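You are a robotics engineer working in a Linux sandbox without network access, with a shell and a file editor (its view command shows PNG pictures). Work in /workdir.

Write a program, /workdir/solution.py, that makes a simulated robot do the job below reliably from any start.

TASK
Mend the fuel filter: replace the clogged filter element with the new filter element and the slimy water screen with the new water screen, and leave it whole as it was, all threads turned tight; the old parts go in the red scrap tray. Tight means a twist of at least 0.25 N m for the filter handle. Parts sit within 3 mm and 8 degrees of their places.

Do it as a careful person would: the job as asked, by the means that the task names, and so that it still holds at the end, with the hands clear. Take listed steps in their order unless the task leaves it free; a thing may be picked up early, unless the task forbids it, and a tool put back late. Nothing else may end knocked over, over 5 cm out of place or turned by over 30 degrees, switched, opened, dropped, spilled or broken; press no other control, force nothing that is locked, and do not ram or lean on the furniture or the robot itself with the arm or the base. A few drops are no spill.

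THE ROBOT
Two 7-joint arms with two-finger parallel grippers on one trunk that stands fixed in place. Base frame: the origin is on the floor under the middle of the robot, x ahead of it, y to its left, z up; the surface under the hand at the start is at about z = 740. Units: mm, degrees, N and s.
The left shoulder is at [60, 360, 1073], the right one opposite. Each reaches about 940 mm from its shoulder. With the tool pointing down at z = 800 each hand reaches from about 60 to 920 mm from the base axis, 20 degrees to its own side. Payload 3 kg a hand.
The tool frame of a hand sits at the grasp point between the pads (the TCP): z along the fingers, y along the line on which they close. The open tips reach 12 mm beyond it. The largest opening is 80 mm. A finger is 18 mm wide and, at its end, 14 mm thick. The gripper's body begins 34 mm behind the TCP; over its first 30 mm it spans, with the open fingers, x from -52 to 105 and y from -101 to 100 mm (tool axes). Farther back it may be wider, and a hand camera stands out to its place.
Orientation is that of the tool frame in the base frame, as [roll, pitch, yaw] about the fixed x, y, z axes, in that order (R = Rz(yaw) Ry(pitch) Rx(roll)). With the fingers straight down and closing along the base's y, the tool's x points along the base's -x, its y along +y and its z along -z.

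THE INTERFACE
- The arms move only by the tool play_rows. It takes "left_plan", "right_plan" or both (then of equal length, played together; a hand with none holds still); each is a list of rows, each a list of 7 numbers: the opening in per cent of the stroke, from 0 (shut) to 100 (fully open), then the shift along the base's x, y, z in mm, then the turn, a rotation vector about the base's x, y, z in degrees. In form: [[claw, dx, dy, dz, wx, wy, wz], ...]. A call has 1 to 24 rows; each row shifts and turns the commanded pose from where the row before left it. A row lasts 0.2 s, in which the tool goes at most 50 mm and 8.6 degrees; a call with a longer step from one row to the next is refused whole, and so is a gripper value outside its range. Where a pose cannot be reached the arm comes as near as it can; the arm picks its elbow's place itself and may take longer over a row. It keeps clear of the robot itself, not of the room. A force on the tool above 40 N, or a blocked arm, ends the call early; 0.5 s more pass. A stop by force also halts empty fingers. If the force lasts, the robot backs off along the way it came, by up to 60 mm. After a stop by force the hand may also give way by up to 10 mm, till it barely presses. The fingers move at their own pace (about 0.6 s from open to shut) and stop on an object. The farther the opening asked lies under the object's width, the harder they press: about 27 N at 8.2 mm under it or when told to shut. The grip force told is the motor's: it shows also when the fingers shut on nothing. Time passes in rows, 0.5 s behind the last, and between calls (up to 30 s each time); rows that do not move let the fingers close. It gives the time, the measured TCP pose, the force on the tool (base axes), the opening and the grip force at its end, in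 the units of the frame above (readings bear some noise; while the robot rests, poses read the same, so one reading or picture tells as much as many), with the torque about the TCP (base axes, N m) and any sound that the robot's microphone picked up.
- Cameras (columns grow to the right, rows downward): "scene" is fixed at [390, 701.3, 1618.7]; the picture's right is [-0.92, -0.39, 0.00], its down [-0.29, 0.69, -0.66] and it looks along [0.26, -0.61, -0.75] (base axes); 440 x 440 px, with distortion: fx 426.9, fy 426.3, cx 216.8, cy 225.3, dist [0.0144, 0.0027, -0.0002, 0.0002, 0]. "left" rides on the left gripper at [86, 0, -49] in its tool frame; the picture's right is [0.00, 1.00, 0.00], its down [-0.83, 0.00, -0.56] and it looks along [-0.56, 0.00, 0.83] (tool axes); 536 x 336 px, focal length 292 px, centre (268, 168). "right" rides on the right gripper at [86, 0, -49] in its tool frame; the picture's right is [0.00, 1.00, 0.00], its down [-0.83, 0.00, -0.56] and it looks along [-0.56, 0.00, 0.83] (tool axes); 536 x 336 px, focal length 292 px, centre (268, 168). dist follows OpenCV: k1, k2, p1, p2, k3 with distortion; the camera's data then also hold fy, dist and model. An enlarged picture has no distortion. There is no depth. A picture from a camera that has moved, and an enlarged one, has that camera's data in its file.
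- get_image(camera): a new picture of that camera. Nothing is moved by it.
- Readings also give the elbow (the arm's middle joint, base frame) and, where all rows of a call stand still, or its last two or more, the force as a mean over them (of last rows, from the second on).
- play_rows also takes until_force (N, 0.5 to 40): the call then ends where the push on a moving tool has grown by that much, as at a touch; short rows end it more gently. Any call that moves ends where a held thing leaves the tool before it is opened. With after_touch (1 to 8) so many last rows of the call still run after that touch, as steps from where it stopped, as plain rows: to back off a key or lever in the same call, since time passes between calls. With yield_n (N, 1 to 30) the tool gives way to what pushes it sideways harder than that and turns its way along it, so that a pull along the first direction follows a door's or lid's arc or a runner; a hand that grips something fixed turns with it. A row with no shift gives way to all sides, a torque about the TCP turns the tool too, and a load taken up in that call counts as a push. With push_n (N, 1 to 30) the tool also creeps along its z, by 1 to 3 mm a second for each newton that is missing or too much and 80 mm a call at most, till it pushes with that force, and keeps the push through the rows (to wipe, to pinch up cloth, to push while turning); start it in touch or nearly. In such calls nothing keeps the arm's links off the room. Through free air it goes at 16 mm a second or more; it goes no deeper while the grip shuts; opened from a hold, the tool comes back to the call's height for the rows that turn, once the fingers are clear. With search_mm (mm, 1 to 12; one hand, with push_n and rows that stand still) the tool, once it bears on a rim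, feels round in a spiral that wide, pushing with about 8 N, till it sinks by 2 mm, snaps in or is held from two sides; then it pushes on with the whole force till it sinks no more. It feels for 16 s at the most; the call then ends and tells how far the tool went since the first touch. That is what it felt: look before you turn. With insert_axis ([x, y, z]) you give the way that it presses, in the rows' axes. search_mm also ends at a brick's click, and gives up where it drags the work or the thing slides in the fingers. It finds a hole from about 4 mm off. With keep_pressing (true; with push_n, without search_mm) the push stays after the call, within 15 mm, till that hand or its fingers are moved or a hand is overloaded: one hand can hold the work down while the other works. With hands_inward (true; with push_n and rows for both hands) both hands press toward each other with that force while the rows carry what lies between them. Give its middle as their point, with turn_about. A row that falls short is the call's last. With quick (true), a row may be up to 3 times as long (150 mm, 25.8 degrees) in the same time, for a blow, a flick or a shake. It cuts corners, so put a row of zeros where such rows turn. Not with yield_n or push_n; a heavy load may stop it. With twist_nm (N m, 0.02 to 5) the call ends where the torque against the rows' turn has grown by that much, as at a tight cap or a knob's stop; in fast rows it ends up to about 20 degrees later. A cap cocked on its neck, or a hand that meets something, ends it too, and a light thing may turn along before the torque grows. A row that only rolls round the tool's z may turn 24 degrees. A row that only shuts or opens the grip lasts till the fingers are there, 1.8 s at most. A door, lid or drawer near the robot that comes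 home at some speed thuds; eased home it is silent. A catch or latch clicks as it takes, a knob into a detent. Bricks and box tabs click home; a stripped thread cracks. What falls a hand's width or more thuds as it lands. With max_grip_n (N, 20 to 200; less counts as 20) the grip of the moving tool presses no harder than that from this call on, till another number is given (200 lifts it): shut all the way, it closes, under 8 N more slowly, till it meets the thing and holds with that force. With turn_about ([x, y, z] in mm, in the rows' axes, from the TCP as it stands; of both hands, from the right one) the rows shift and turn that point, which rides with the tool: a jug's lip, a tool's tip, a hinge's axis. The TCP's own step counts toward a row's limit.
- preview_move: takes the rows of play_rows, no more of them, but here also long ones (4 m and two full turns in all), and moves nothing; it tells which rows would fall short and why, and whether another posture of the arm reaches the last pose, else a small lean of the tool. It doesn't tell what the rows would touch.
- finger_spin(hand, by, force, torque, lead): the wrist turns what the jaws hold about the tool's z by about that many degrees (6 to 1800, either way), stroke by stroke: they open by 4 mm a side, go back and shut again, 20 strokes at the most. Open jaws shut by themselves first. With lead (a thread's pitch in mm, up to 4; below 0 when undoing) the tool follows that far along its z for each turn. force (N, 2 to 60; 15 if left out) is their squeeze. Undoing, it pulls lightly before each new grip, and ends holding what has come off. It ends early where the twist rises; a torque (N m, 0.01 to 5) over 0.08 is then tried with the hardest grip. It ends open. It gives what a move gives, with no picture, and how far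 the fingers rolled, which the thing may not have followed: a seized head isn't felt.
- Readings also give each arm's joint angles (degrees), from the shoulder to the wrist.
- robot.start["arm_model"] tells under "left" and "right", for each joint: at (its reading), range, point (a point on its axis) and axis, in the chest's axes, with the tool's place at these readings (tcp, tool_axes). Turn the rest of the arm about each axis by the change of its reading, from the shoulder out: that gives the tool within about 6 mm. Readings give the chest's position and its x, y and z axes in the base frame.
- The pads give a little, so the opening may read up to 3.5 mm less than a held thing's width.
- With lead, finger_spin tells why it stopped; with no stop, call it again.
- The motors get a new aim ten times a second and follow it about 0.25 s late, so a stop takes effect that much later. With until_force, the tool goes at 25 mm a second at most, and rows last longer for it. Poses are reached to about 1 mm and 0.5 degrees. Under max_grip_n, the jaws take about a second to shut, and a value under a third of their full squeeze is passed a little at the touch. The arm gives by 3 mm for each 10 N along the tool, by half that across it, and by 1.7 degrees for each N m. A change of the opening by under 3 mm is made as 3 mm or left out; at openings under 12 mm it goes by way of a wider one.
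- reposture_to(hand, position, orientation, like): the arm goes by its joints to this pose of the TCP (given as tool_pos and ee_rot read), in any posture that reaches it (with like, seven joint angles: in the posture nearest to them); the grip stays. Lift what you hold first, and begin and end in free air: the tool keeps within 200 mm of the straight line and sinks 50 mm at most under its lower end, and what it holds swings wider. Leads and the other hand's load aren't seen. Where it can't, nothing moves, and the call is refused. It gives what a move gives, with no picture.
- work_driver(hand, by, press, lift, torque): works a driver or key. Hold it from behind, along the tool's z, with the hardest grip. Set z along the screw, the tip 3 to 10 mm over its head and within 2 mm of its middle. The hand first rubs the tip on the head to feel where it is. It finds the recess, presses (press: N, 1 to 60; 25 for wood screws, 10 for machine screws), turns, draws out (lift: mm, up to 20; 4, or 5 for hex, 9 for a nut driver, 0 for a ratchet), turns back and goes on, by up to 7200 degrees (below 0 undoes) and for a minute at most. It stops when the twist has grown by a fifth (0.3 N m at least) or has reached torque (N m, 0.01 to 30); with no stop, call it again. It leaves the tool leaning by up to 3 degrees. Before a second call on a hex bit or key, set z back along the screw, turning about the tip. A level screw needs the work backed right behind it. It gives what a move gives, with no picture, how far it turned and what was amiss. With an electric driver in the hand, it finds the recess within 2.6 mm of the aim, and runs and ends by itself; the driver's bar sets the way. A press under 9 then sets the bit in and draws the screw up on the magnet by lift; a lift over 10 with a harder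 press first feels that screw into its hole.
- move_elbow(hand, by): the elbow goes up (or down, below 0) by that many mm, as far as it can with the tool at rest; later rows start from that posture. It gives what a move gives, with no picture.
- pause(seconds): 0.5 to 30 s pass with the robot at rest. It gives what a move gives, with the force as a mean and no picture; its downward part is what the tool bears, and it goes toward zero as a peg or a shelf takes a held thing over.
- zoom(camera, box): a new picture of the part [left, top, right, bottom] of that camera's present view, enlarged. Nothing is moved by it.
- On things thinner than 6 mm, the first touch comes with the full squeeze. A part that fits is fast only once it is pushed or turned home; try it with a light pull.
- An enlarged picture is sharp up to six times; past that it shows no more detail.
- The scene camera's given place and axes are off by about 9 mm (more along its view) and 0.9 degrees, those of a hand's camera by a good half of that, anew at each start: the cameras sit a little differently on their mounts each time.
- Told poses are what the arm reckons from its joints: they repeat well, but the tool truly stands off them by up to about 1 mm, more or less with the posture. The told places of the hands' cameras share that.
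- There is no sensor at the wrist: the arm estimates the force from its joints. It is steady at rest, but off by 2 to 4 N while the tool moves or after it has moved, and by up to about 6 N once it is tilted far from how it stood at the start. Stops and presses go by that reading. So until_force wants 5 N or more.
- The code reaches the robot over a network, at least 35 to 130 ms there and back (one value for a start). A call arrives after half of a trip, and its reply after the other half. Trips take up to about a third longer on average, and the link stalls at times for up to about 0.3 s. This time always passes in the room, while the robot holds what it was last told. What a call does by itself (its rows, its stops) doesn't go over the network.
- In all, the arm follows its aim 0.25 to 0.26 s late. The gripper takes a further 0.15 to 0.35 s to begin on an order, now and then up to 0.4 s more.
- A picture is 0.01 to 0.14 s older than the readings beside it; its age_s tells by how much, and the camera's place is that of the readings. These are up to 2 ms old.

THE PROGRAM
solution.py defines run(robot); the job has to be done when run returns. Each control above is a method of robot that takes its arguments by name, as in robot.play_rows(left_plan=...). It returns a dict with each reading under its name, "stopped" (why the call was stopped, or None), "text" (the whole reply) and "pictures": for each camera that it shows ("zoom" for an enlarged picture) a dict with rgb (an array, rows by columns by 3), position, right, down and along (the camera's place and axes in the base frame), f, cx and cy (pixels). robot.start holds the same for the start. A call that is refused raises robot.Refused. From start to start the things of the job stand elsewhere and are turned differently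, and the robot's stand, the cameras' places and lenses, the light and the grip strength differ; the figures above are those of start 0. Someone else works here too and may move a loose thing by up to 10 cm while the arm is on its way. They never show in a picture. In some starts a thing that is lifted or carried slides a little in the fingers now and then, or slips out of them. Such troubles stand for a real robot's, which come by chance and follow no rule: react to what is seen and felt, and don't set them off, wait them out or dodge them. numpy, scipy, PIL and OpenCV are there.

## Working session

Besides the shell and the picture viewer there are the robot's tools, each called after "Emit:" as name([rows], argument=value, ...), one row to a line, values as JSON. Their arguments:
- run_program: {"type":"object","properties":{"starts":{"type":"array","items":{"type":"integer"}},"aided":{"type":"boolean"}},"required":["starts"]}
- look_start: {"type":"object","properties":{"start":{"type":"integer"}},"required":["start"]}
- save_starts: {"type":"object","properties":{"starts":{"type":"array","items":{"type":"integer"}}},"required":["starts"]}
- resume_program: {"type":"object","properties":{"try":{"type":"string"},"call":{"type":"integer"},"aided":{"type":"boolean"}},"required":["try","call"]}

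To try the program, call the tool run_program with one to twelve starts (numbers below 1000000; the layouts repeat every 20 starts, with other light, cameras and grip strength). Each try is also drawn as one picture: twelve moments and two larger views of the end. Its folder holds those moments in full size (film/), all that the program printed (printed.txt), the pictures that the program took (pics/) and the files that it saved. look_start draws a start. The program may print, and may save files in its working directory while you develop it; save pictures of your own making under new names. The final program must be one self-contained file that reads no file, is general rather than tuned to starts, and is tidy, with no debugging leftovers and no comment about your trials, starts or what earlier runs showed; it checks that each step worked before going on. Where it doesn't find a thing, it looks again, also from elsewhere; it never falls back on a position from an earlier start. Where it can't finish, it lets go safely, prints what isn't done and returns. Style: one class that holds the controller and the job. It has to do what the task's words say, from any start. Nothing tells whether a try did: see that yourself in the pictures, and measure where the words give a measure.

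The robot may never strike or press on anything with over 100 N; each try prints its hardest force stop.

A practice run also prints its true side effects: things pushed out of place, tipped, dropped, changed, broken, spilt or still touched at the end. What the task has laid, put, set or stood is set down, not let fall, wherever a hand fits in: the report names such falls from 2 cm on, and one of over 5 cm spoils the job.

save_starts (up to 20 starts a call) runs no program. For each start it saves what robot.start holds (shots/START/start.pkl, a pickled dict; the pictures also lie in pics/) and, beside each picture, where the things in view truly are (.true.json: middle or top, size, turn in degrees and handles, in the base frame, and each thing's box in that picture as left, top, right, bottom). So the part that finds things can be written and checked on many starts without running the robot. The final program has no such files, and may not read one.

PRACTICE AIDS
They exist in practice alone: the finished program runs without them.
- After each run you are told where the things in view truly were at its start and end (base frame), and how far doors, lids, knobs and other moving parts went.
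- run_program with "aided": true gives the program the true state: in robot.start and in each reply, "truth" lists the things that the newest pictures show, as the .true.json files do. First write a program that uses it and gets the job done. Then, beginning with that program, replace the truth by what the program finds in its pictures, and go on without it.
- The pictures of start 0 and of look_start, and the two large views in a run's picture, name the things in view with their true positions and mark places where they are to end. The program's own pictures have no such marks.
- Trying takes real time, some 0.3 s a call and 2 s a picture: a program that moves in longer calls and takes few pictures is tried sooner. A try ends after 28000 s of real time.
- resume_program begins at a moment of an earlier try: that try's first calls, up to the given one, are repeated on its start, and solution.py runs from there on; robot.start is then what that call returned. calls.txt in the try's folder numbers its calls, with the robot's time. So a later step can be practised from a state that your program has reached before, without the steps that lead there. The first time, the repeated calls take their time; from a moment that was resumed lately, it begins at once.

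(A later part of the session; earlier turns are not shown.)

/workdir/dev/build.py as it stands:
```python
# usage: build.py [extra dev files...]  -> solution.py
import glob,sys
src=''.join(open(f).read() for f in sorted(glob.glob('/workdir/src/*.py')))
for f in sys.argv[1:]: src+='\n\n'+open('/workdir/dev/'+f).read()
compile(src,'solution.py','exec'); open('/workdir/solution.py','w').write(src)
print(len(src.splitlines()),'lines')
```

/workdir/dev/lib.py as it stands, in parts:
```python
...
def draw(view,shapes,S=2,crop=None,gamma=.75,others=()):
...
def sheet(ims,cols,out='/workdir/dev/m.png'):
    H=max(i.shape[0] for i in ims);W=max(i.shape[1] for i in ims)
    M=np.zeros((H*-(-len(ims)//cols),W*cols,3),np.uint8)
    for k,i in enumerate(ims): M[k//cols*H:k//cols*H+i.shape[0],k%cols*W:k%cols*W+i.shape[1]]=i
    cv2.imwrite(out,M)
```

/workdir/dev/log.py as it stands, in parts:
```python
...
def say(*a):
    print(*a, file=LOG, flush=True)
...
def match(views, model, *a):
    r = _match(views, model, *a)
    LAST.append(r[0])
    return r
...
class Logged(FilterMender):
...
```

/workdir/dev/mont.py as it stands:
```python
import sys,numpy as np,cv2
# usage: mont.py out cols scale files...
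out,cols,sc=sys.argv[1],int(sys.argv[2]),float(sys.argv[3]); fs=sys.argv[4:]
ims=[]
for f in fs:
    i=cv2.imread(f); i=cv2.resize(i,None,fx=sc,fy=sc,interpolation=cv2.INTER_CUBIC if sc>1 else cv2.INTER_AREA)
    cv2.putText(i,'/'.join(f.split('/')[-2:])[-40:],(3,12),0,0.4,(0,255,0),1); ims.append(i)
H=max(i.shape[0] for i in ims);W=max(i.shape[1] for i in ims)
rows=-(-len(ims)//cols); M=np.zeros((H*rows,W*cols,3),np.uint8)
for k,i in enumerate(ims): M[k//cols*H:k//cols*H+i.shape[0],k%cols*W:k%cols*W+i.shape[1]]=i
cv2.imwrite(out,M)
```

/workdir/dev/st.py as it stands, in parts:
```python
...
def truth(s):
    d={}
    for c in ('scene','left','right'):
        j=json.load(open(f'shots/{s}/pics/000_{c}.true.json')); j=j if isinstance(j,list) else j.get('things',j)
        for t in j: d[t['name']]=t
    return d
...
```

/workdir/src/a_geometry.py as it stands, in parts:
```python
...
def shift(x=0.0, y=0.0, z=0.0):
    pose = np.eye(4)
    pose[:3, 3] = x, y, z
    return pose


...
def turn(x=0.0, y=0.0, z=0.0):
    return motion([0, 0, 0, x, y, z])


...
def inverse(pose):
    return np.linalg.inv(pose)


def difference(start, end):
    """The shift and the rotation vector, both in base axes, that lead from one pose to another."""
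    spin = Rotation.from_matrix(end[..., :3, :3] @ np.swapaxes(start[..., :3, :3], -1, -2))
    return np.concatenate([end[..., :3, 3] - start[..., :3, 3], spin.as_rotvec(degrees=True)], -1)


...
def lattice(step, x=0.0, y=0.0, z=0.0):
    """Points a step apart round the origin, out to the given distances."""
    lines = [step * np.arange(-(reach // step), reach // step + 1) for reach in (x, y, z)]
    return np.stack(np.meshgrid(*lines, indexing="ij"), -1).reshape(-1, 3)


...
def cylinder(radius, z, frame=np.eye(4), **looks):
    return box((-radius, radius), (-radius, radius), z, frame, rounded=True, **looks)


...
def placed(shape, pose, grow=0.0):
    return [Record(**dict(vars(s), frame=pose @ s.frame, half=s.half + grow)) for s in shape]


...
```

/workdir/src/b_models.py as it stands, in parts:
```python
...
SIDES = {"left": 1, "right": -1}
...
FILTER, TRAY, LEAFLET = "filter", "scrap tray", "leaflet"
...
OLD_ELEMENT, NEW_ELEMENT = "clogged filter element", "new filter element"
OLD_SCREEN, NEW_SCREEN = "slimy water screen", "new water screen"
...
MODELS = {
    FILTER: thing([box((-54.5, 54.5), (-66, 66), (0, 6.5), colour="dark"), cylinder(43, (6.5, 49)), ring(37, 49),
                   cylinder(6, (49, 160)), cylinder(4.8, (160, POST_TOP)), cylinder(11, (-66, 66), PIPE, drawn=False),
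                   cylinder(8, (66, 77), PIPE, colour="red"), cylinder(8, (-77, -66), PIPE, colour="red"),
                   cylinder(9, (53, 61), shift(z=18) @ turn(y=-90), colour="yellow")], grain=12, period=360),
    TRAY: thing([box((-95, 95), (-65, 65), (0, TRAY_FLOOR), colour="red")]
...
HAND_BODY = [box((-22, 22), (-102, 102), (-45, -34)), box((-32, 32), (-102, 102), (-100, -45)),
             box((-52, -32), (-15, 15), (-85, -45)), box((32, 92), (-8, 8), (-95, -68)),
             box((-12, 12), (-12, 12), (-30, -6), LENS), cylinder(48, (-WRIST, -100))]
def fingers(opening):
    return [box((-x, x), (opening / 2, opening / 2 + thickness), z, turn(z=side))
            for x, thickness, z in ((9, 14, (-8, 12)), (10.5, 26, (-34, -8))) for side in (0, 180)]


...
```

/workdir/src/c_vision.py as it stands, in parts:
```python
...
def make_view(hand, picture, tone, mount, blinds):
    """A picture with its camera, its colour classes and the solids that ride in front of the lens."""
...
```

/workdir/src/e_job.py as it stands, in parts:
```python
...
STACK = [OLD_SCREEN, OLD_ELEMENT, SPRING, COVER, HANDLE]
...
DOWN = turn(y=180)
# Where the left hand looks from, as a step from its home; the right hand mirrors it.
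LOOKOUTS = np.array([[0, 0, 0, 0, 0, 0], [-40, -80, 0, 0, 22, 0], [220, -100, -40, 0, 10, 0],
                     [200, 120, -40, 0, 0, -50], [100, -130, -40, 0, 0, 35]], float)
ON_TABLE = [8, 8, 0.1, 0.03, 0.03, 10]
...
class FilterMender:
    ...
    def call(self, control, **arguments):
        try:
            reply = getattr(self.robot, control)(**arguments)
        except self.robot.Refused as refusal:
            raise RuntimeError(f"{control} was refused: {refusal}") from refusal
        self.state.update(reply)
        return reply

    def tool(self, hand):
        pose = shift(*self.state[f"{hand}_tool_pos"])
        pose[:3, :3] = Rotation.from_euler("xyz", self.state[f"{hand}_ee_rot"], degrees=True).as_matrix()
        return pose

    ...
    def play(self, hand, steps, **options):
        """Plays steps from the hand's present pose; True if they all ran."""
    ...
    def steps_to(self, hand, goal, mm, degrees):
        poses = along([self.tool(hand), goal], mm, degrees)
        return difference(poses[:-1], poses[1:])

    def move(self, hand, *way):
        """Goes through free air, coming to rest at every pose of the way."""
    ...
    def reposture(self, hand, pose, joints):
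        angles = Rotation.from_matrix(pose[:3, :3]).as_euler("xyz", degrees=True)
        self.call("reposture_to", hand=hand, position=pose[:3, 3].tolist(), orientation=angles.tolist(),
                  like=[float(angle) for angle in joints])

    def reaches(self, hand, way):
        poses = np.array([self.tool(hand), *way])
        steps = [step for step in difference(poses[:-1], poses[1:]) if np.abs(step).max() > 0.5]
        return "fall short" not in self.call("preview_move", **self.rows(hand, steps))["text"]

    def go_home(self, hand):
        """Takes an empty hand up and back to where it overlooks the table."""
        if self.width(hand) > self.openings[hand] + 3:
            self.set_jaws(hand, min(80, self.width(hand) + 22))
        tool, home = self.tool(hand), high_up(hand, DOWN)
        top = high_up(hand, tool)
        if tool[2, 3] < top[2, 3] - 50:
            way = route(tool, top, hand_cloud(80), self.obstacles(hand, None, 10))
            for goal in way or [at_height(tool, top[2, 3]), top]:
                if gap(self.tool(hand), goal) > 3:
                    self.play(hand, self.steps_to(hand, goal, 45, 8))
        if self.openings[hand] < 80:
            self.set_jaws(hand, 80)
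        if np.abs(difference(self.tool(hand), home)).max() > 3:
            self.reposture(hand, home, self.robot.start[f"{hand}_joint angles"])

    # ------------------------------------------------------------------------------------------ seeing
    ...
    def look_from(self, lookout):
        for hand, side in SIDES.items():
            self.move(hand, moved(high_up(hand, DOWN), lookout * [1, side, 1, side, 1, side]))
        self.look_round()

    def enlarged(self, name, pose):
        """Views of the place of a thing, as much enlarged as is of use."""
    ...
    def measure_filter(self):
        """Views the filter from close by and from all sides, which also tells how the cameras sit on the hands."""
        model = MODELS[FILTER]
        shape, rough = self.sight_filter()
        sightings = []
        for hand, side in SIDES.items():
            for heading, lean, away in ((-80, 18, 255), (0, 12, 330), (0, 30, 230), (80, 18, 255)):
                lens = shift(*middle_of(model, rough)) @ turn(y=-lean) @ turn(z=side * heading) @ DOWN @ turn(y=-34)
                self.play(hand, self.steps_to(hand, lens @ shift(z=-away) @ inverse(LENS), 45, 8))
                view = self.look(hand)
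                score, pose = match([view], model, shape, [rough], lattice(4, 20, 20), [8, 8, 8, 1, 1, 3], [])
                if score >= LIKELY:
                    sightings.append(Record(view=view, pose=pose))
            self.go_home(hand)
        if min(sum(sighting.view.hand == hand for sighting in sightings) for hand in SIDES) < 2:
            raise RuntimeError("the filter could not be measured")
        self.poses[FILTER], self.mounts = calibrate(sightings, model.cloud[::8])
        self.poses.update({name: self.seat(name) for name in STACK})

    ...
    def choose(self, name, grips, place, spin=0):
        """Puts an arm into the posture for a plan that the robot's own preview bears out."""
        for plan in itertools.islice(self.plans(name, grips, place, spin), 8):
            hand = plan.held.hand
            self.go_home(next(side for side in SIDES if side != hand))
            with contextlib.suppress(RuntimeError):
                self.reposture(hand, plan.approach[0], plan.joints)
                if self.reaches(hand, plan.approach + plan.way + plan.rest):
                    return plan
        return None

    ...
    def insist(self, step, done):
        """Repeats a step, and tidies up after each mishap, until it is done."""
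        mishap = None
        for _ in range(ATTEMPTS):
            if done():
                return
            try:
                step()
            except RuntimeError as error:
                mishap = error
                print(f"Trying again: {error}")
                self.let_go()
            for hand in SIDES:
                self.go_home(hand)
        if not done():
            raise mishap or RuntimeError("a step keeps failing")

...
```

View /workdir/dev/m.png

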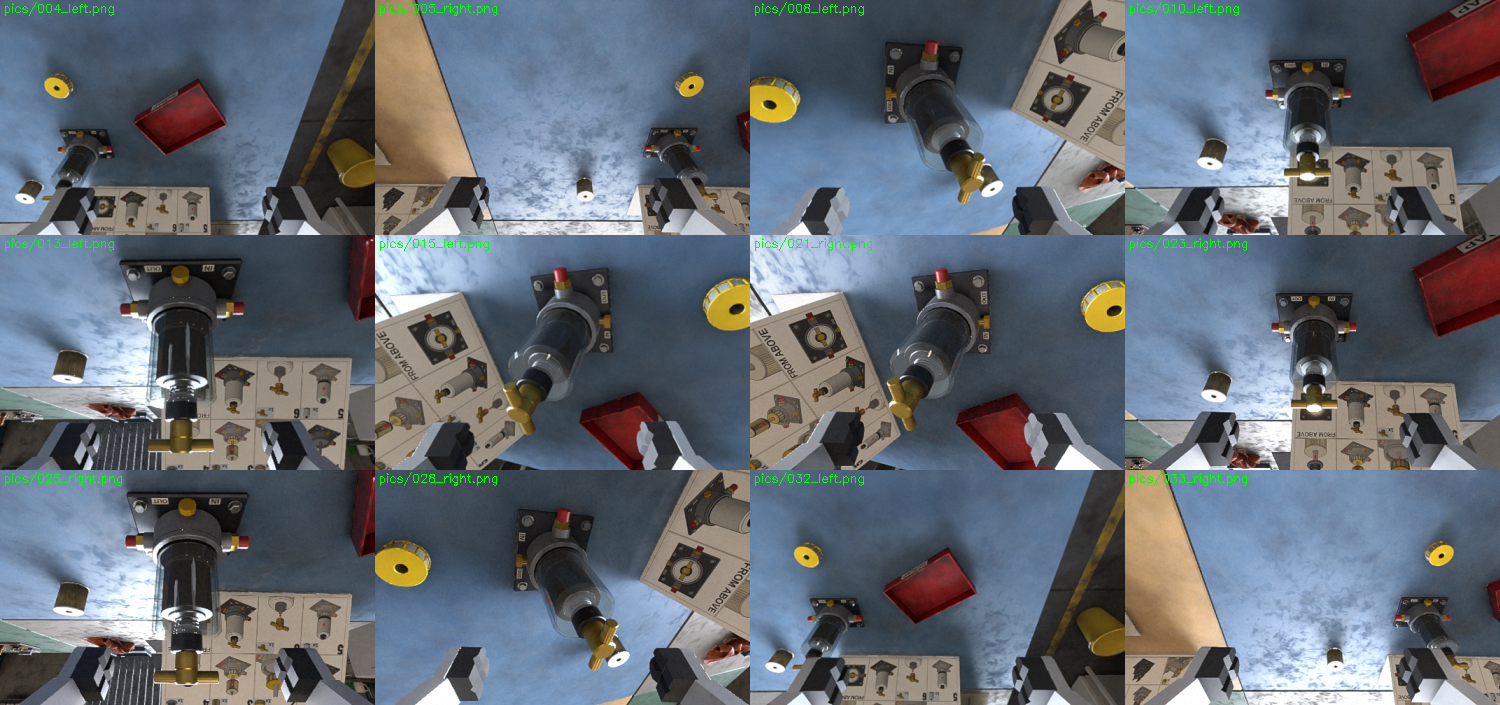

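```bash
cd /workdir && cat > dev/rec.py <<'EOF'
exec(open('/workdir/dev/lib.py').read())
def load(run,n):
    d=pickle.load(open(f'/workdir/runs/{run}/v{n:03d}.pkl','rb')); return d
def toolof(st,h):
    T=shift(*st[h+'_tool_pos']); T[:3,:3]=Rotation.from_euler('xyz',st[h+'_ee_rot'],degrees=True).as_matrix(); return T
def viewof(d,mount=None):
    h,st=d['hand'],d['state']
    blinds=[s for side in SIDES for s in placed(fingers(st[side+'_gripper_width'])+HAND_BODY*(side!=h),toolof(st,side))]
    if d['held']: blinds+=placed(MODELS[d['held']['name']].shape,toolof(st,d['held']['hand'])@d['held']['pose'])
    return make_view(h,d['pic'],d['tones'][h],d['mounts'][h] if mount is None else mount,blinds)
WHOLE=MODELS[FILTER].shape+[s for n in STACK[:-1] for s in placed(MODELS[n].shape,shift(z=MODELS[n].seat))]
def Fof(d): return shift(*d['truth'][OLD_SCREEN]['centre'][:2],740)
EOF
cat > dev/t.py <<'EOF'
exec(open('/workdir/dev/rec.py').read())
ims=[]
for run in ('014_start3',):
  for n in (4,5,6,7,8,10):
    d=load(run,n); v=viewof(d); F=Fof(d)
    s,p=match([v],MODELS[FILTER],WHOLE,[F],lattice(4,20,20),[8,8,8,1,1,3],[])
    print(n,round(s,2),difference(F,p), difference(np.eye(4),v.camera@np.eye(4) if 0 else inverse(v.camera)@F@inverse(p)@v.camera))
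    ims.append(draw(v,[placed(WHOLE,p)],3,crop=560))
sheet(ims,3)
EOF
export OMP_NUM_THREADS=1 OPENBLAS_NUM_THREADS=1; python dev/t.py
```

```text
4 0.23 [ 6.3 -2.2 -2.9  0.6  0.4  0.8] [-4.4 -4.9 -6.2 -0.9 -0.1  0.7]
5 0.43 [ 6.9  4.8 -9.6  0.3  0.3 -0.2] [ -4.1   0.3 -11.9  -0.3  -0.   -0.3]
6 0.34 [10.6  4.2 -4.1  0.1  0.5  0.5] [ -1.7  -3.4 -12.   -0.5  -0.5   0.1]
7 0.2 [-0.8  4.1 -3.9 -0.6  0.3  0.1] [-0.8 -4.8 -5.7 -0.6 -0.4  0.1]
8 0.29 [ 3.1 -8.4  2.7 -0.5 -0.3  0.4] [ 4.6  3.7  5.3 -0.3 -0.   0.6]
10 0.49 [-5.1 -5.4 -1.3 -0.2  0.6  0.2] [ 5.5  0.8  3.2 -0.6 -0.1  0.3]
```

View /workdir/dev/m.png

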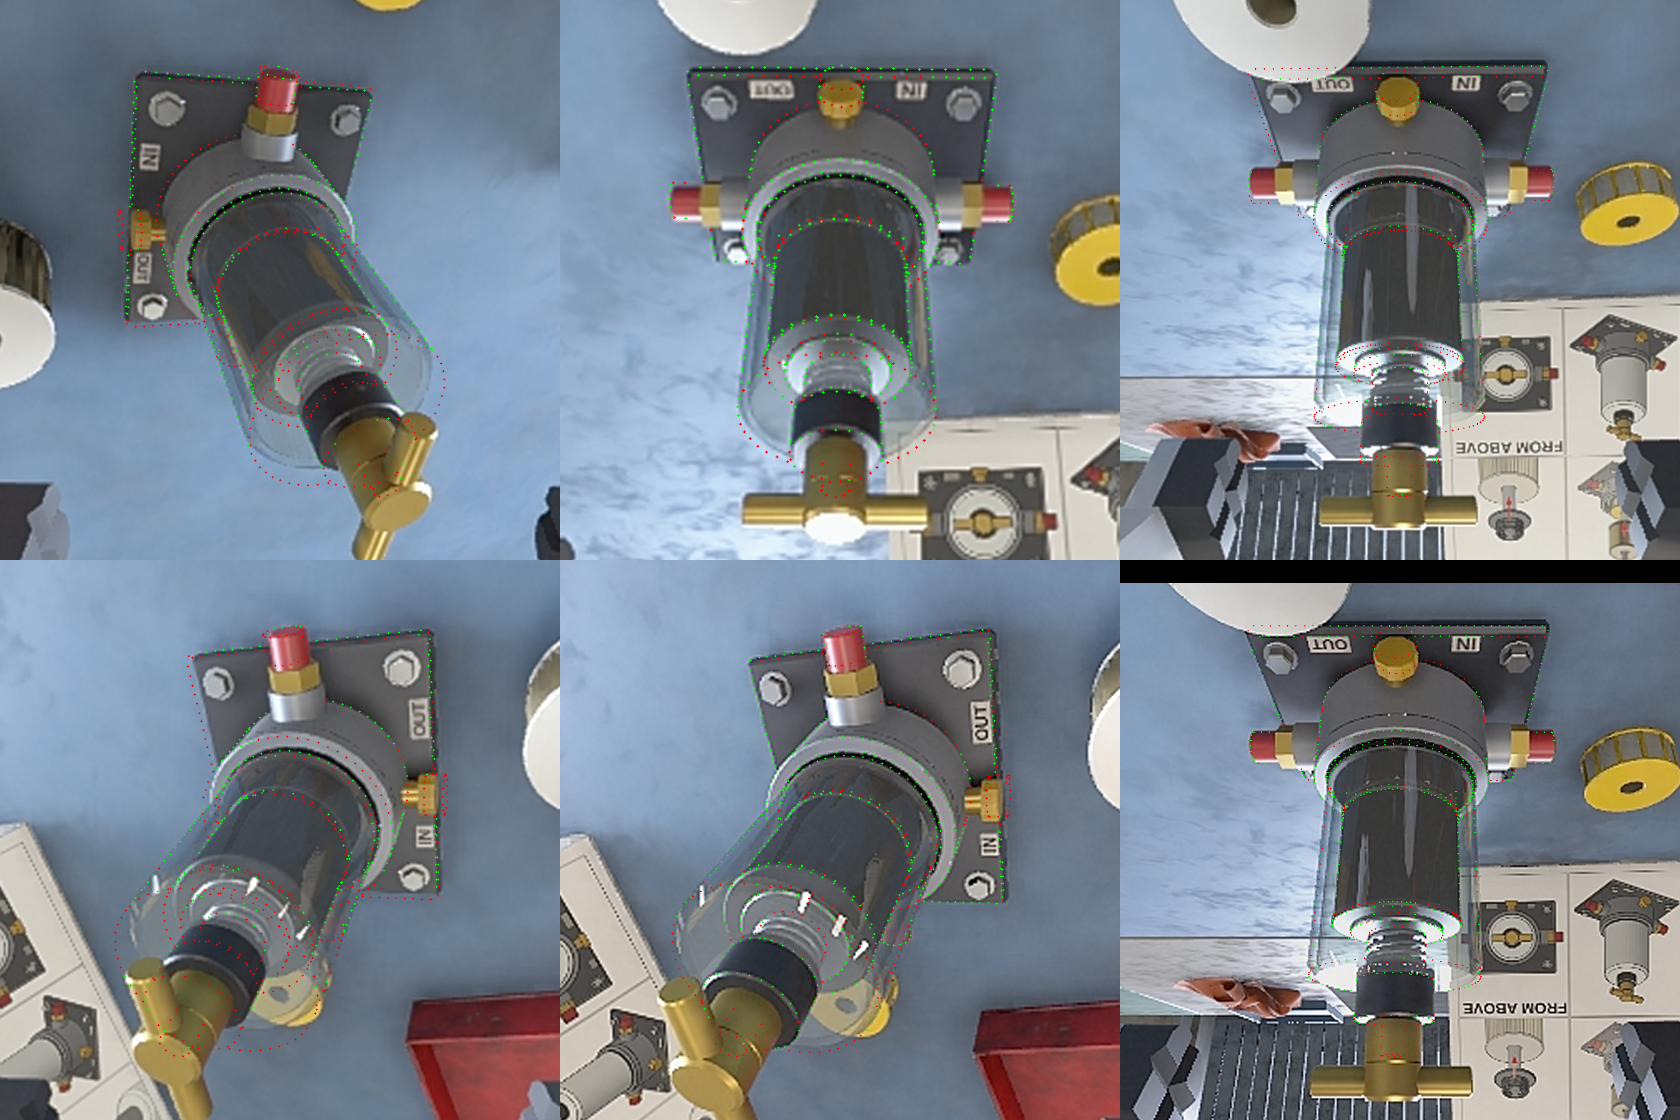

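```bash
cd /workdir && python dev/mont.py dev/m.png 4 0.7 $(ls runs/014_start0/pics/*.png | tail -4) $(ls runs/014_start3/pics/*.png | tail -4)  $(ls runs/014_start3/pics/*zoom.png )
```

```text
(no output)
```

View /workdir/dev/m.png

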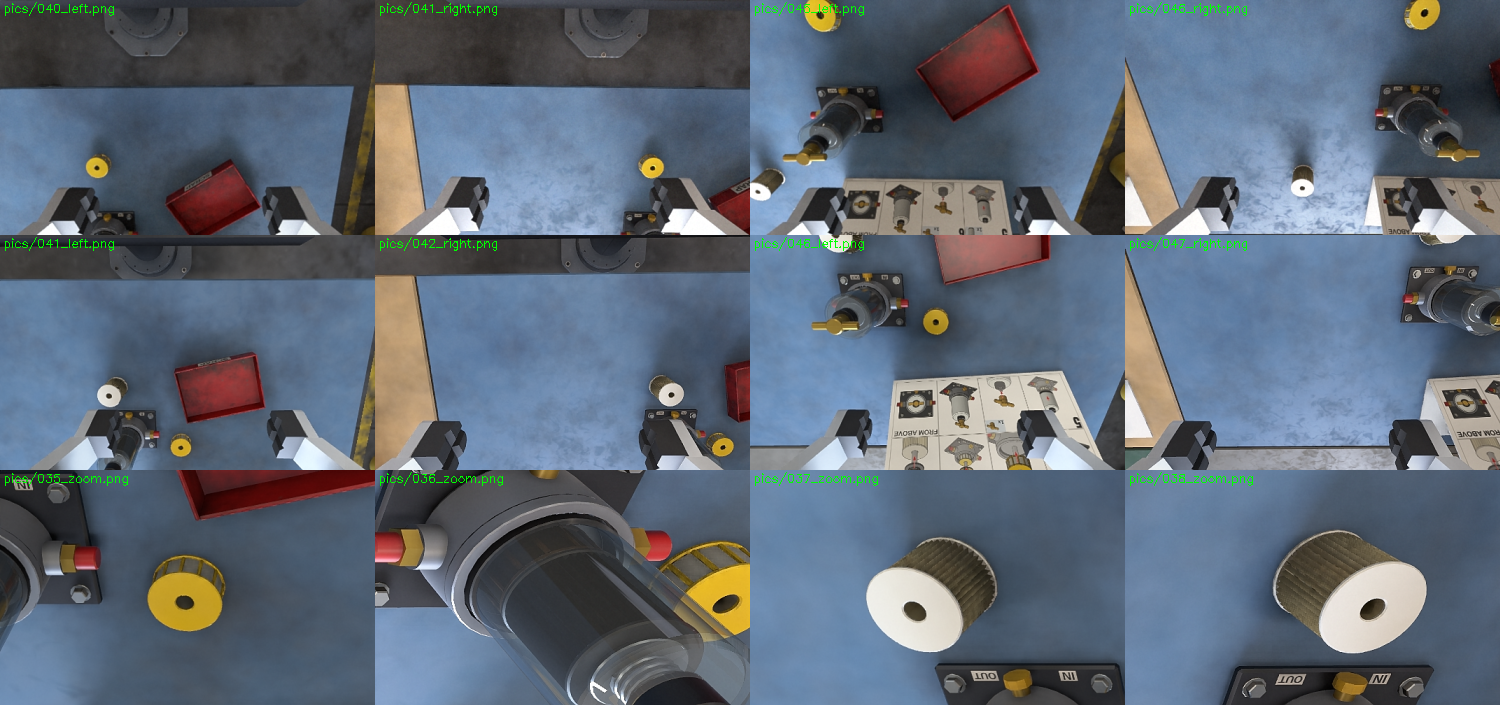

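```bash
cd /workdir && python - <<'EOF'
s=open('src/e_job.py').read()
s=s.replace('''LOOKOUTS = np.array([[0, 0, 0, 0, 0, 0], [-40, -80, 0, 0, 22, 0], [220, -100, -40, 0, 10, 0],
                     [200, 120, -40, 0, 0, -50], [100, -130, -40, 0, 0, 35]], float)''','''LOOKOUTS = np.array([[0, 0, 0, 0, 0, 0], [120, -60, 30, 0, -14, 0], [220, -100, -40, 0, 10, 0],
                     [-40, -80, 0, 0, 22, 0], [200, 120, -40, 0, 0, -50], [100, -130, -40, 0, 0, 35]], float)''')
open('src/e_job.py','w').write(s)
s=open('src/b_models.py').read()
s=s.replace("cylinder(9, (53, 61), shift","cylinder(9, (50, 58), shift")
open('src/b_models.py','w').write(s)
EOF
cat > dev/collect.py <<'EOF'
def run(robot):
    m = Logged(robot); m.truth = {t['name'].replace('red ', ''): t for t in robot.start.get('truth') or []}
    m.call('get_image', camera='scene')
    m.measure_filter()
    for lookout in LOOKOUTS[[0,1,2]]:
        m.look_from(lookout)
    m.look_from(LOOKOUTS[0])
    for name in (NEW_SCREEN, NEW_ELEMENT):
        m.enlarged(name, shift(*m.truth[name]['centre'][:2], 740))
    say('end t', m.state['t'], 'cpu', time.process_time(), 'calls', m.calls, 'pics', m.n)
EOF
python dev/build.py log.py collect.py
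```

```text
1446 lines
```

Emit:
run_program(starts=[20,21,22,23,24,25,26,27,28,29,30,31], aided=true)

```text
start 20: the program ran to its end; ended at 56 s after 43 calls; force stops 0; side effects: none; picture: runs/015_start20/film.png
truly, at the start (base frame, mm): new water screen middle [546.0, -2.0, 752.0], turned 167.0 degrees; new filter element middle [927.0, -230.0, 768.0], turned 175.0 degrees; spring plate middle [740.0, 10.0, 871.0], turned -90.0 degrees; filter cover middle [740.0, 10.0, 841.0], turned -90.0 degrees; filter handle middle [740.0, 10.0, 915.0], turned -90.0 degrees; clogged filter element middle [740.0, 10.0, 834.0], turned -90.0 degrees; slimy water screen middle [740.0, 10.0, 794.0], turned -90.0 degrees; red scrap tray top [646.0, 285.0, 744.0], turned -57.0 degrees
truly, at the end (base frame, mm): new water screen middle [546.0, -2.0, 752.0], turned 167.0 degrees; new filter element middle [927.0, -230.0, 768.0], turned 175.0 degrees; spring plate middle [740.0, 10.0, 871.0], turned -90.0 degrees; filter cover middle [740.0, 10.0, 841.0], turned -90.0 degrees; filter handle middle [740.0, 10.0, 915.0], turned -90.0 degrees; clogged filter element middle [740.0, 10.0, 834.0], turned -90.0 degrees; slimy water screen middle [740.0, 10.0, 794.0], turned -90.0 degrees; red scrap tray top [646.0, 285.0, 744.0], turned -57.0 degrees

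start 21: the program ran to its end; ended at 56 s after 43 calls; force stops 0; side effects: none; picture: runs/015_start21/film.png
truly, at the start (base frame, mm): new water screen middle [776.0, -162.0, 752.0], turned 116.0 degrees; new filter element middle [563.0, -83.0, 768.0], turned 113.0 degrees; spring plate middle [740.0, 10.0, 871.0], turned -90.0 degrees; filter cover middle [740.0, 10.0, 841.0], turned -90.0 degrees; filter handle middle [740.0, 10.0, 915.0], turned -90.0 degrees; clogged filter element middle [740.0, 10.0, 834.0], turned -90.0 degrees; slimy water screen middle [740.0, 10.0, 794.0], turned -90.0 degrees; red scrap tray top [737.0, 263.0, 744.0], turned -85.0 degrees
truly, at the end (base frame, mm): new water screen middle [776.0, -162.0, 752.0], turned 116.0 degrees; new filter element middle [563.0, -83.0, 768.0], turned 113.0 degrees; spring plate middle [740.0, 10.0, 871.0], turned -90.0 degrees; filter cover middle [740.0, 10.0, 841.0], turned -90.0 degrees; filter handle middle [740.0, 10.0, 915.0], turned -90.0 degrees; clogged filter element middle [740.0, 10.0, 834.0], turned -90.0 degrees; slimy water screen middle [740.0, 10.0, 794.0], turned -90.0 degrees; red scrap tray top [737.0, 263.0, 744.0], turned -85.0 degrees

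start 22: the program ran to its end; ended at 61 s after 43 calls; force stops 0; side effects: none; picture: runs/015_start22/film.png
truly, at the start (base frame, mm): new water screen middle [548.0, -161.0, 752.0], turned 7.0 degrees; new filter element middle [752.0, -28.0, 768.0], turned -169.0 degrees; spring plate middle [640.0, 10.0, 871.0], turned -90.0 degrees; filter cover middle [640.0, 10.0, 841.0], turned -90.0 degrees; filter handle middle [640.0, 10.0, 915.0], turned -90.0 degrees; clogged filter element middle [640.0, 10.0, 834.0], turned -90.0 degrees; slimy water screen middle [640.0, 10.0, 794.0], turned -90.0 degrees; red scrap tray top [657.0, 198.0, 744.0], turned -100.0 degrees; scrap tray middle [657.0, 198.0, 757.0], turned -100.0 degrees; leaflet middle [883.0, 285.0, 873.0], turned -86.0 degrees
truly, at the end (base frame, mm): new water screen middle [548.0, -161.0, 752.0], turned 7.0 degrees; new filter element middle [752.0, -28.0, 768.0], turned -169.0 degrees; spring plate middle [640.0, 10.0, 871.0], turned -90.0 degrees; filter cover middle [640.0, 10.0, 841.0], turned -90.0 degrees; filter handle middle [640.0, 10.0, 915.0], turned -90.0 degrees; clogged filter element middle [640.0, 10.0, 834.0], turned -90.0 degrees; slimy water screen middle [640.0, 10.0, 794.0], turned -90.0 degrees; red scrap tray top [657.0, 198.0, 744.0], turned -100.0 degrees

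start 23: the program ran to its end; ended at 60 s after 43 calls; force stops 0; side effects: none; picture: runs/015_start23/film.png
truly, at the start (base frame, mm): new water screen middle [681.0, 193.0, 752.0], turned 93.0 degrees; new filter element middle [519.0, 27.0, 768.0], turned -53.0 degrees; spring plate middle [640.0, 60.0, 871.0], turned -90.0 degrees; filter cover middle [640.0, 60.0, 841.0], turned -90.0 degrees; filter handle middle [640.0, 60.0, 915.0], turned -90.0 degrees; clogged filter element middle [640.0, 60.0, 834.0], turned -90.0 degrees; slimy water screen middle [640.0, 60.0, 794.0], turned -90.0 degrees; red scrap tray top [514.0, 291.0, 744.0], turned -77.0 degrees; scrap tray middle [514.0, 291.0, 757.0], turned -77.0 degrees
truly, at the end (base frame, mm): new water screen middle [681.0, 193.0, 752.0], turned 93.0 degrees; new filter element middle [519.0, 27.0, 768.0], turned -53.0 degrees; spring plate middle [640.0, 60.0, 871.0], turned -90.0 degrees; filter cover middle [640.0, 60.0, 841.0], turned -90.0 degrees; filter handle middle [640.0, 60.0, 915.0], turned -90.0 degrees; clogged filter element middle [640.0, 60.0, 834.0], turned -90.0 degrees; slimy water screen middle [640.0, 60.0, 794.0], turned -90.0 degrees; red scrap tray top [514.0, 291.0, 744.0], turned -77.0 degrees; scrap tray middle [514.0, 291.0, 757.0], turned -77.0 degrees

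start 24: the program ran to its end; ended at 62 s after 42 calls; force stops 0; side effects: none; picture: runs/015_start24/film.png
truly, at the start (base frame, mm): new water screen middle [621.0, -315.0, 752.0], turned 37.0 degrees; new filter element middle [515.0, -148.0, 768.0], turned -96.0 degrees; spring plate middle [640.0, -40.0, 871.0], turned -90.0 degrees; filter cover middle [640.0, -40.0, 841.0], turned -90.0 degrees; filter handle middle [640.0, -40.0, 915.0], turned -90.0 degrees; clogged filter element middle [640.0, -40.0, 834.0], turned -90.0 degrees; slimy water screen middle [640.0, -40.0, 794.0], turned -90.0 degrees; red scrap tray top [498.0, 139.0, 744.0], turned -58.0 degrees
truly, at the end (base frame, mm): new water screen middle [621.0, -315.0, 752.0], turned 37.0 degrees; new filter element middle [515.0, -148.0, 768.0], turned -96.0 degrees; spring plate middle [640.0, -40.0, 871.0], turned -90.0 degrees; filter cover middle [640.0, -40.0, 841.0], turned -90.0 degrees; filter handle middle [640.0, -40.0, 915.0], turned -90.0 degrees; clogged filter element middle [640.0, -40.0, 834.0], turned -90.0 degrees; slimy water screen middle [640.0, -40.0, 794.0], turned -90.0 degrees; red scrap tray top [498.0, 139.0, 744.0], turned -58.0 degrees; scrap tray middle [498.0, 139.0, 757.0], turned -58.0 degrees

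start 25: the program ran to its end; ended at 61 s after 42 calls; force stops 0; side effects: none; picture: runs/015_start25/film.png
truly, at the start (base frame, mm): new water screen middle [703.0, -311.0, 752.0], turned -159.0 degrees; new filter element middle [659.0, -102.0, 768.0], turned 130.0 degrees; spring plate middle [640.0, 10.0, 871.0], turned -90.0 degrees; filter cover middle [640.0, 10.0, 841.0], turned -90.0 degrees; filter handle middle [640.0, 10.0, 915.0], turned -90.0 degrees; clogged filter element middle [640.0, 10.0, 834.0], turned -90.0 degrees; slimy water screen middle [640.0, 10.0, 794.0], turned -90.0 degrees; red scrap tray top [591.0, 292.0, 744.0], turned -77.0 degrees; scrap tray middle [591.0, 292.0, 757.0], turned -77.0 degrees
truly, at the end (base frame, mm): new water screen middle [703.0, -311.0, 752.0], turned -159.0 degrees; new filter element middle [659.0, -102.0, 768.0], turned 130.0 degrees; spring plate middle [640.0, 10.0, 871.0], turned -90.0 degrees; filter cover middle [640.0, 10.0, 841.0], turned -90.0 degrees; filter handle middle [640.0, 10.0, 915.0], turned -90.0 degrees; clogged filter element middle [640.0, 10.0, 834.0], turned -90.0 degrees; slimy water screen middle [640.0, 10.0, 794.0], turned -90.0 degrees; red scrap tray top [591.0, 292.0, 744.0], turned -77.0 degrees; scrap tray middle [591.0, 292.0, 757.0], turned -77.0 degrees

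start 26: the program ran to its end; ended at 62 s after 43 calls; force stops 0; side effects: none; picture: runs/015_start26/film.png
truly, at the start (base frame, mm): new water screen middle [779.0, -92.0, 752.0], turned -156.0 degrees; new filter element middle [585.0, -183.0, 768.0], turned -110.0 degrees; spring plate middle [640.0, -40.0, 871.0], turned -90.0 degrees; filter cover middle [640.0, -40.0, 841.0], turned -90.0 degrees; filter handle middle [640.0, -40.0, 915.0], turned -90.0 degrees; clogged filter element middle [640.0, -40.0, 834.0], turned -90.0 degrees; slimy water screen middle [640.0, -40.0, 794.0], turned -90.0 degrees; red scrap tray top [627.0, 237.0, 744.0], turned -63.0 degrees
truly, at the end (base frame, mm): new water screen middle [779.0, -92.0, 752.0], turned -156.0 degrees; new filter element middle [585.0, -183.0, 768.0], turned -110.0 degrees; spring plate middle [640.0, -40.0, 871.0], turned -90.0 degrees; filter cover middle [640.0, -40.0, 841.0], turned -90.0 degrees; filter handle middle [640.0, -40.0, 915.0], turned -90.0 degrees; clogged filter element middle [640.0, -40.0, 834.0], turned -90.0 degrees; slimy water screen middle [640.0, -40.0, 794.0], turned -90.0 degrees; red scrap tray top [627.0, 237.0, 744.0], turned -63.0 degrees

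start 27: the program ran to its end; ended at 61 s after 41 calls; force stops 0; side effects: none; picture: runs/015_start27/film.png
truly, at the start (base frame, mm): new water screen middle [652.0, -261.0, 752.0], turned -8.0 degrees; new filter element middle [557.0, -209.0, 768.0], turned 67.0 degrees; spring plate middle [640.0, -90.0, 871.0], turned -90.0 degrees; filter cover middle [640.0, -90.0, 841.0], turned -90.0 degrees; filter handle middle [640.0, -90.0, 915.0], turned -90.0 degrees; clogged filter element middle [640.0, -90.0, 834.0], turned -90.0 degrees; slimy water screen middle [640.0, -90.0, 794.0], turned -90.0 degrees; red scrap tray top [597.0, 114.0, 744.0], turned -62.0 degrees; scrap tray middle [597.0, 114.0, 757.0], turned -62.0 degrees
truly, at the end (base frame, mm): new water screen middle [652.0, -261.0, 752.0], turned -8.0 degrees; new filter element middle [557.0, -209.0, 768.0], turned 67.0 degrees; spring plate middle [640.0, -90.0, 871.0], turned -90.0 degrees; filter cover middle [640.0, -90.0, 841.0], turned -90.0 degrees; filter handle middle [640.0, -90.0, 915.0], turned -90.0 degrees; clogged filter element middle [640.0, -90.0, 834.0], turned -90.0 degrees; slimy water screen middle [640.0, -90.0, 794.0], turned -90.0 degrees; red scrap tray top [597.0, 114.0, 744.0], turned -62.0 degrees

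start 28: the program ran to its end; ended at 63 s after 42 calls; force stops 0; side effects: none; picture: runs/015_start28/film.png
truly, at the start (base frame, mm): new water screen middle [417.0, -205.0, 752.0], turned 70.0 degrees; new filter element middle [770.0, 20.0, 768.0], turned -27.0 degrees; spring plate middle [640.0, 10.0, 871.0], turned -90.0 degrees; filter cover middle [640.0, 10.0, 841.0], turned -90.0 degrees; filter handle middle [640.0, 10.0, 915.0], turned -90.0 degrees; clogged filter element middle [640.0, 10.0, 834.0], turned -90.0 degrees; slimy water screen middle [640.0, 10.0, 794.0], turned -90.0 degrees; red scrap tray top [576.0, 295.0, 744.0], turned -101.0 degrees; scrap tray middle [576.0, 295.0, 757.0], turned -101.0 degrees
truly, at the end (base frame, mm): new water screen middle [417.0, -205.0, 752.0], turned 70.0 degrees; new filter element middle [770.0, 20.0, 768.0], turned -27.0 degrees; spring plate middle [640.0, 10.0, 871.0], turned -90.0 degrees; filter cover middle [640.0, 10.0, 841.0], turned -90.0 degrees; filter handle middle [640.0, 10.0, 915.0], turned -90.0 degrees; clogged filter element middle [640.0, 10.0, 834.0], turned -90.0 degrees; slimy water screen middle [640.0, 10.0, 794.0], turned -90.0 degrees; red scrap tray top [576.0, 295.0, 744.0], turned -101.0 degrees; scrap tray middle [576.0, 295.0, 757.0], turned -101.0 degrees

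start 29: the program ran to its end; ended at 56 s after 42 calls; force stops 0; side effects: none; picture: runs/015_start29/film.png
truly, at the start (base frame, mm): new water screen middle [666.0, -3.0, 752.0], turned 110.0 degrees; new filter element middle [854.0, -196.0, 768.0], turned 60.0 degrees; spring plate middle [740.0, -90.0, 871.0], turned -90.0 degrees; filter cover middle [740.0, -90.0, 841.0], turned -90.0 degrees; filter handle middle [740.0, -90.0, 915.0], turned -90.0 degrees; clogged filter element middle [740.0, -90.0, 834.0], turned -90.0 degrees; slimy water screen middle [740.0, -90.0, 794.0], turned -90.0 degrees; red scrap tray top [742.0, 189.0, 744.0], turned -63.0 degrees; scrap tray middle [742.0, 189.0, 757.0], turned -63.0 degrees; leaflet middle [1005.0, 241.0, 873.0], turned -85.0 degrees
truly, at the end (base frame, mm): new water screen middle [666.0, -3.0, 752.0], turned 110.0 degrees; new filter element middle [854.0, -196.0, 768.0], turned 60.0 degrees; spring plate middle [740.0, -90.0, 871.0], turned -90.0 degrees; filter cover middle [740.0, -90.0, 841.0], turned -90.0 degrees; filter handle middle [740.0, -90.0, 915.0], turned -90.0 degrees; clogged filter element middle [740.0, -90.0, 834.0], turned -90.0 degrees; slimy water screen middle [740.0, -90.0, 794.0], turned -90.0 degrees; red scrap tray top [742.0, 189.0, 744.0], turned -63.0 degrees

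start 30: the program ran to its end; ended at 58 s after 41 calls; force stops 0; side effects: none; picture: runs/015_start30/film.png
truly, at the start (base frame, mm): new water screen middle [649.0, -284.0, 752.0], turned -165.0 degrees; new filter element middle [782.0, -118.0, 768.0], turned 19.0 degrees; spring plate middle [690.0, -40.0, 871.0], turned -90.0 degrees; filter cover middle [690.0, -40.0, 841.0], turned -90.0 degrees; filter handle middle [690.0, -40.0, 915.0], turned -90.0 degrees; clogged filter element middle [690.0, -40.0, 834.0], turned -90.0 degrees; slimy water screen middle [690.0, -40.0, 794.0], turned -90.0 degrees; red scrap tray top [719.0, 203.0, 744.0], turned -97.0 degrees; scrap tray middle [719.0, 203.0, 757.0], turned -97.0 degrees
truly, at the end (base frame, mm): new water screen middle [649.0, -284.0, 752.0], turned -165.0 degrees; new filter element middle [782.0, -118.0, 768.0], turned 19.0 degrees; spring plate middle [690.0, -40.0, 871.0], turned -90.0 degrees; filter cover middle [690.0, -40.0, 841.0], turned -90.0 degrees; filter handle middle [690.0, -40.0, 915.0], turned -90.0 degrees; clogged filter element middle [690.0, -40.0, 834.0], turned -90.0 degrees; slimy water screen middle [690.0, -40.0, 794.0], turned -90.0 degrees; red scrap tray top [719.0, 203.0, 744.0], turned -97.0 degrees

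start 31: the program crashed; ended at 45 s after 25 calls; force stops 0; side effects: none; picture: runs/015_start31/film.png
truly, at the start (base frame, mm): new water screen middle [766.0, -210.0, 752.0], turned -79.0 degrees; new filter element middle [878.0, -211.0, 768.0], turned -121.0 degrees; spring plate middle [690.0, -40.0, 871.0], turned -90.0 degrees; filter cover middle [690.0, -40.0, 841.0], turned -90.0 degrees; filter handle middle [690.0, -40.0, 915.0], turned -90.0 degrees; clogged filter element middle [690.0, -40.0, 834.0], turned -90.0 degrees; slimy water screen middle [690.0, -40.0, 794.0], turned -90.0 degrees; red scrap tray top [653.0, 257.0, 744.0], turned -70.0 degrees; scrap tray middle [653.0, 257.0, 757.0], turned -70.0 degrees; leaflet middle [948.0, 212.0, 873.0], turned -90.0 degrees
truly, at the end (base frame, mm): new water screen middle [766.0, -210.0, 752.0], turned -79.0 degrees; new filter element middle [878.0, -211.0, 768.0], turned -121.0 degrees; spring plate middle [690.0, -40.0, 871.0], turned -90.0 degrees; filter cover middle [690.0, -40.0, 841.0], turned -90.0 degrees; filter handle middle [690.0, -40.0, 915.0], turned -90.0 degrees; clogged filter element middle [690.0, -40.0, 834.0], turned -90.0 degrees; slimy water screen middle [690.0, -40.0, 794.0], turned -90.0 degrees; red scrap tray top [653.0, 257.0, 744.0], turned -70.0 degrees
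Traceback (most recent call last):
  File "solution.py", line 726, in call
    reply = getattr(self.robot, control)(**arguments)
Refused: it found no way there; nothing moved

The above exception was the direct cause of the following exception:

Traceback (most recent call last):
  File "solution.py", line 1440, in run
    m.measure_filter()
    ~~~~~~~~~~~~~~~~^^
  File "solution.py", line 1407, in measure_filter
    super().measure_filter()
    ~~~~~~~~~~~~~~~~~~~~~~^^
  File "solution.py", line 968, in measure_filter
    self.go_home(hand)
    ~~~~~~~~~~~~^^^^^^
  File "solution.py", line 820, in go_home
    self.reposture(hand, home, self.robot.start[f"{hand}_joint angles"])
    ~~~~~~~~~~~~~~^^^^^^^^^^^^^^^^^^^^^^^^^^^^^^^^^^^^^^^^^^^^^^^^^^^^^^
  File "solution.py", line 798, in reposture
    self.call("reposture_to", hand=hand, position=pose[:3, 3].tolist(), orientation=angles.tolist(),
    ~~~~~~~~~^^^^^^^^^^^^^^^^^^^^^^^^^^^^^^^^^^^^^^^^^^^^^^^^^^^^^^^^^^^^^^^^^^^^^^^^^^^^^^^^^^^^^^^
  File "solution.py", line 1377, in call
    r = super().call(control, **k)
  File "solution.py", line 728, in call
    raise RuntimeError(f"{control} was refused: {refusal}") from refusal
RuntimeError: reposture_to was refused: it found no way there; nothing moved
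```

```bash
cd /workdir && tail -12 runs/015_start31/calls.txt | cut -c1-260; python - <<'EOF'
import pickle
for n in range(8,12):
    d=pickle.load(open(f'runs/015_start31/v{n:03d}.pkl','rb'))['state']; print(d['right_tool_pos'],d['right_ee_rot'],d['right_joint angles'])
print(pickle.load(open('shots/11/start.pkl','rb'))['arm_model']['right']['range'])
EOF
```

```text
13 19.4 s get_image
14 23.7 s play_rows
15 29.4 s reposture_to
16 32.2 s play_rows
17 32.2 s get_image
18 35.2 s play_rows
19 35.3 s get_image
20 36.8 s play_rows
21 36.9 s get_image
22 40.4 s play_rows
23 40.5 s get_image
24 44.9 s play_rows
[617.2, -82.4, 978.9] [-162.4, 3.2, -99.5] [16.2, 13.0, 11.3, 121.2, -20.1, 31.5, -37.4]
[533.7, -26.9, 1026.2] [-179.8, 11.9, 179.9] [26.4, 3.9, 10.3, 123.5, -11.4, 43.8, 44.4]
[568.1, -25.9, 928.8] [-179.9, 29.9, -179.9] [32.6, 15.6, -0.4, 126.8, -53.5, 19.2, 80.5]
[618.1, 29.1, 977.7] [162.2, 3.4, 99.5] [60.0, 24.1, -25.5, 107.5, -1.8, 36.2, 119.0]
[[-164.0, 164.0], [-99.0, 99.0], [-164.0, 164.0], [6.0, 174.0], [-164.0, 164.0], [-33.0, 179.0], [-209.0, 119.0]]
```

```bash
cd /workdir && python - <<'EOF'
s=open('src/e_job.py').read()
s=s.replace('''        if np.abs(difference(self.tool(hand), home)).max() > 3:
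            self.reposture(hand, home, self.robot.start[f"{hand}_joint angles"])
''','''        joints = self.robot.start[f"{hand}_joint angles"]
        if np.abs(difference(self.tool(hand), home)).max() > 3 and not self.reposture(hand, home, joints):
            unwind = joints[-1] - self.state[f"{hand}_joint angles"][-1]
            for _ in range(2):
                self.play(hand, self.steps_to(hand, self.tool(hand) @ turn(z=unwind / 2), 45, 8))
            if not self.reposture(hand, home, joints):
                self.move(hand, home)
''')
s=s.replace('''        angles = Rotation.from_matrix(pose[:3, :3]).as_euler("xyz", degrees=True)
        self.call("reposture_to", hand=hand, position=pose[:3, 3].tolist(), orientation=angles.tolist(),
                  like=[float(angle) for angle in joints])
''','''        """Goes to a pose by the joints; True if the robot found a way."""
        angles = Rotation.from_matrix(pose[:3, :3]).as_euler("xyz", degrees=True)
        with contextlib.suppress(RuntimeError):
            self.call("reposture_to", hand=hand, position=pose[:3, 3].tolist(), orientation=angles.tolist(),
                      like=[float(angle) for angle in joints])
        return np.abs(difference(self.tool(hand), pose)).max() < 8
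''')
s=s.replace('''            with contextlib.suppress(RuntimeError):
                self.reposture(hand, plan.approach[0], plan.joints)
                if self.reaches(hand, plan.approach + plan.way + plan.rest):
                    return plan
''','''            whole = plan.approach + plan.way + plan.rest
            if self.reposture(hand, whole[0], plan.joints) and self.reaches(hand, whole):
                return plan
''')
s=s.replace("((-80, 18, 255), (0, 12, 330), (0, 30, 230), (80, 18, 255))","((90, 18, 255), (0, 12, 330), (0, 30, 230), (-60, 18, 255))").replace("turn(z=side * heading) @ DOWN","turn(z=heading) @ DOWN").replace("        for hand, side in SIDES.items():\n            for heading","        for hand in SIDES:\n            for heading")
open('src/e_job.py','w').write(s)
EOF
python dev/build.py log.py collect.py; cat runs/015*/log.txt | grep filter | cut -c1-110
```

```text
1453 lines
filter [740.6  10.  742.8] err [ 0.1 -0.1  2.8  0.3] scores [37. 26. 42. 39. 30. 32. 47. 45. 26.] {'left': arr
filter [740.3  11.2 742.9] err [-0.1  1.6  2.9  0.3] scores [48. 30. 45. 46. 33. 34. 50. 51. 38.] {'left': arr
filter [641.6  10.8 738.9] err [ 1.5  1.  -1.1  0.2] scores [43. 33. 46. 53. 30. 33. 48. 49. 25.] {'left': arr
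filter [639.1  59.5 741.6] err [-0.9 -0.1  1.6  0.2] scores [49. 32. 43. 51. 29. 35. 46. 44. 37.] {'left': arr
filter [639.  -42.1 744.8] err [-1.3 -2.3  4.8  0.2] scores [44. 33. 42. 49. 35. 29. 38. 31. 18.] {'left': arr
filter [639.7  11.6 741.3] err [-0.4  1.3  1.3  0.2] scores [48. 32. 43. 51. 35. 34. 46. 49. 35.] {'left': arr
filter [640.3 -40.4 742.9] err [-0.1 -0.3  2.9  0.3] scores [48. 33. 45. 49. 37. 40. 50. 48. 38.] {'left': arr
filter [640.5 -90.6 742.8] err [ 0.2 -0.9  2.8  0.3] scores [44. 33. 42. 48. 32. 33. 44. 47. 38.] {'left': arr
filter [641.8  10.1 739.6] err [ 1.6  0.2 -0.4  0.1] scores [41. 28. 41. 47. 31. 34. 44. 49. 37.] {'left': arr
filter [740.8 -91.  740.5] err [ 0.9 -0.9  0.5  0.1] scores [42. 29. 42. 45. 30. 40. 48. 51. 42.] {'left': arr
filter [688.9 -39.5 741.4] err [-1.3  0.6  1.4  0.1] scores [44. 31. 46. 51. 38. 35. 49. 42. 40.] {'left': arr
```

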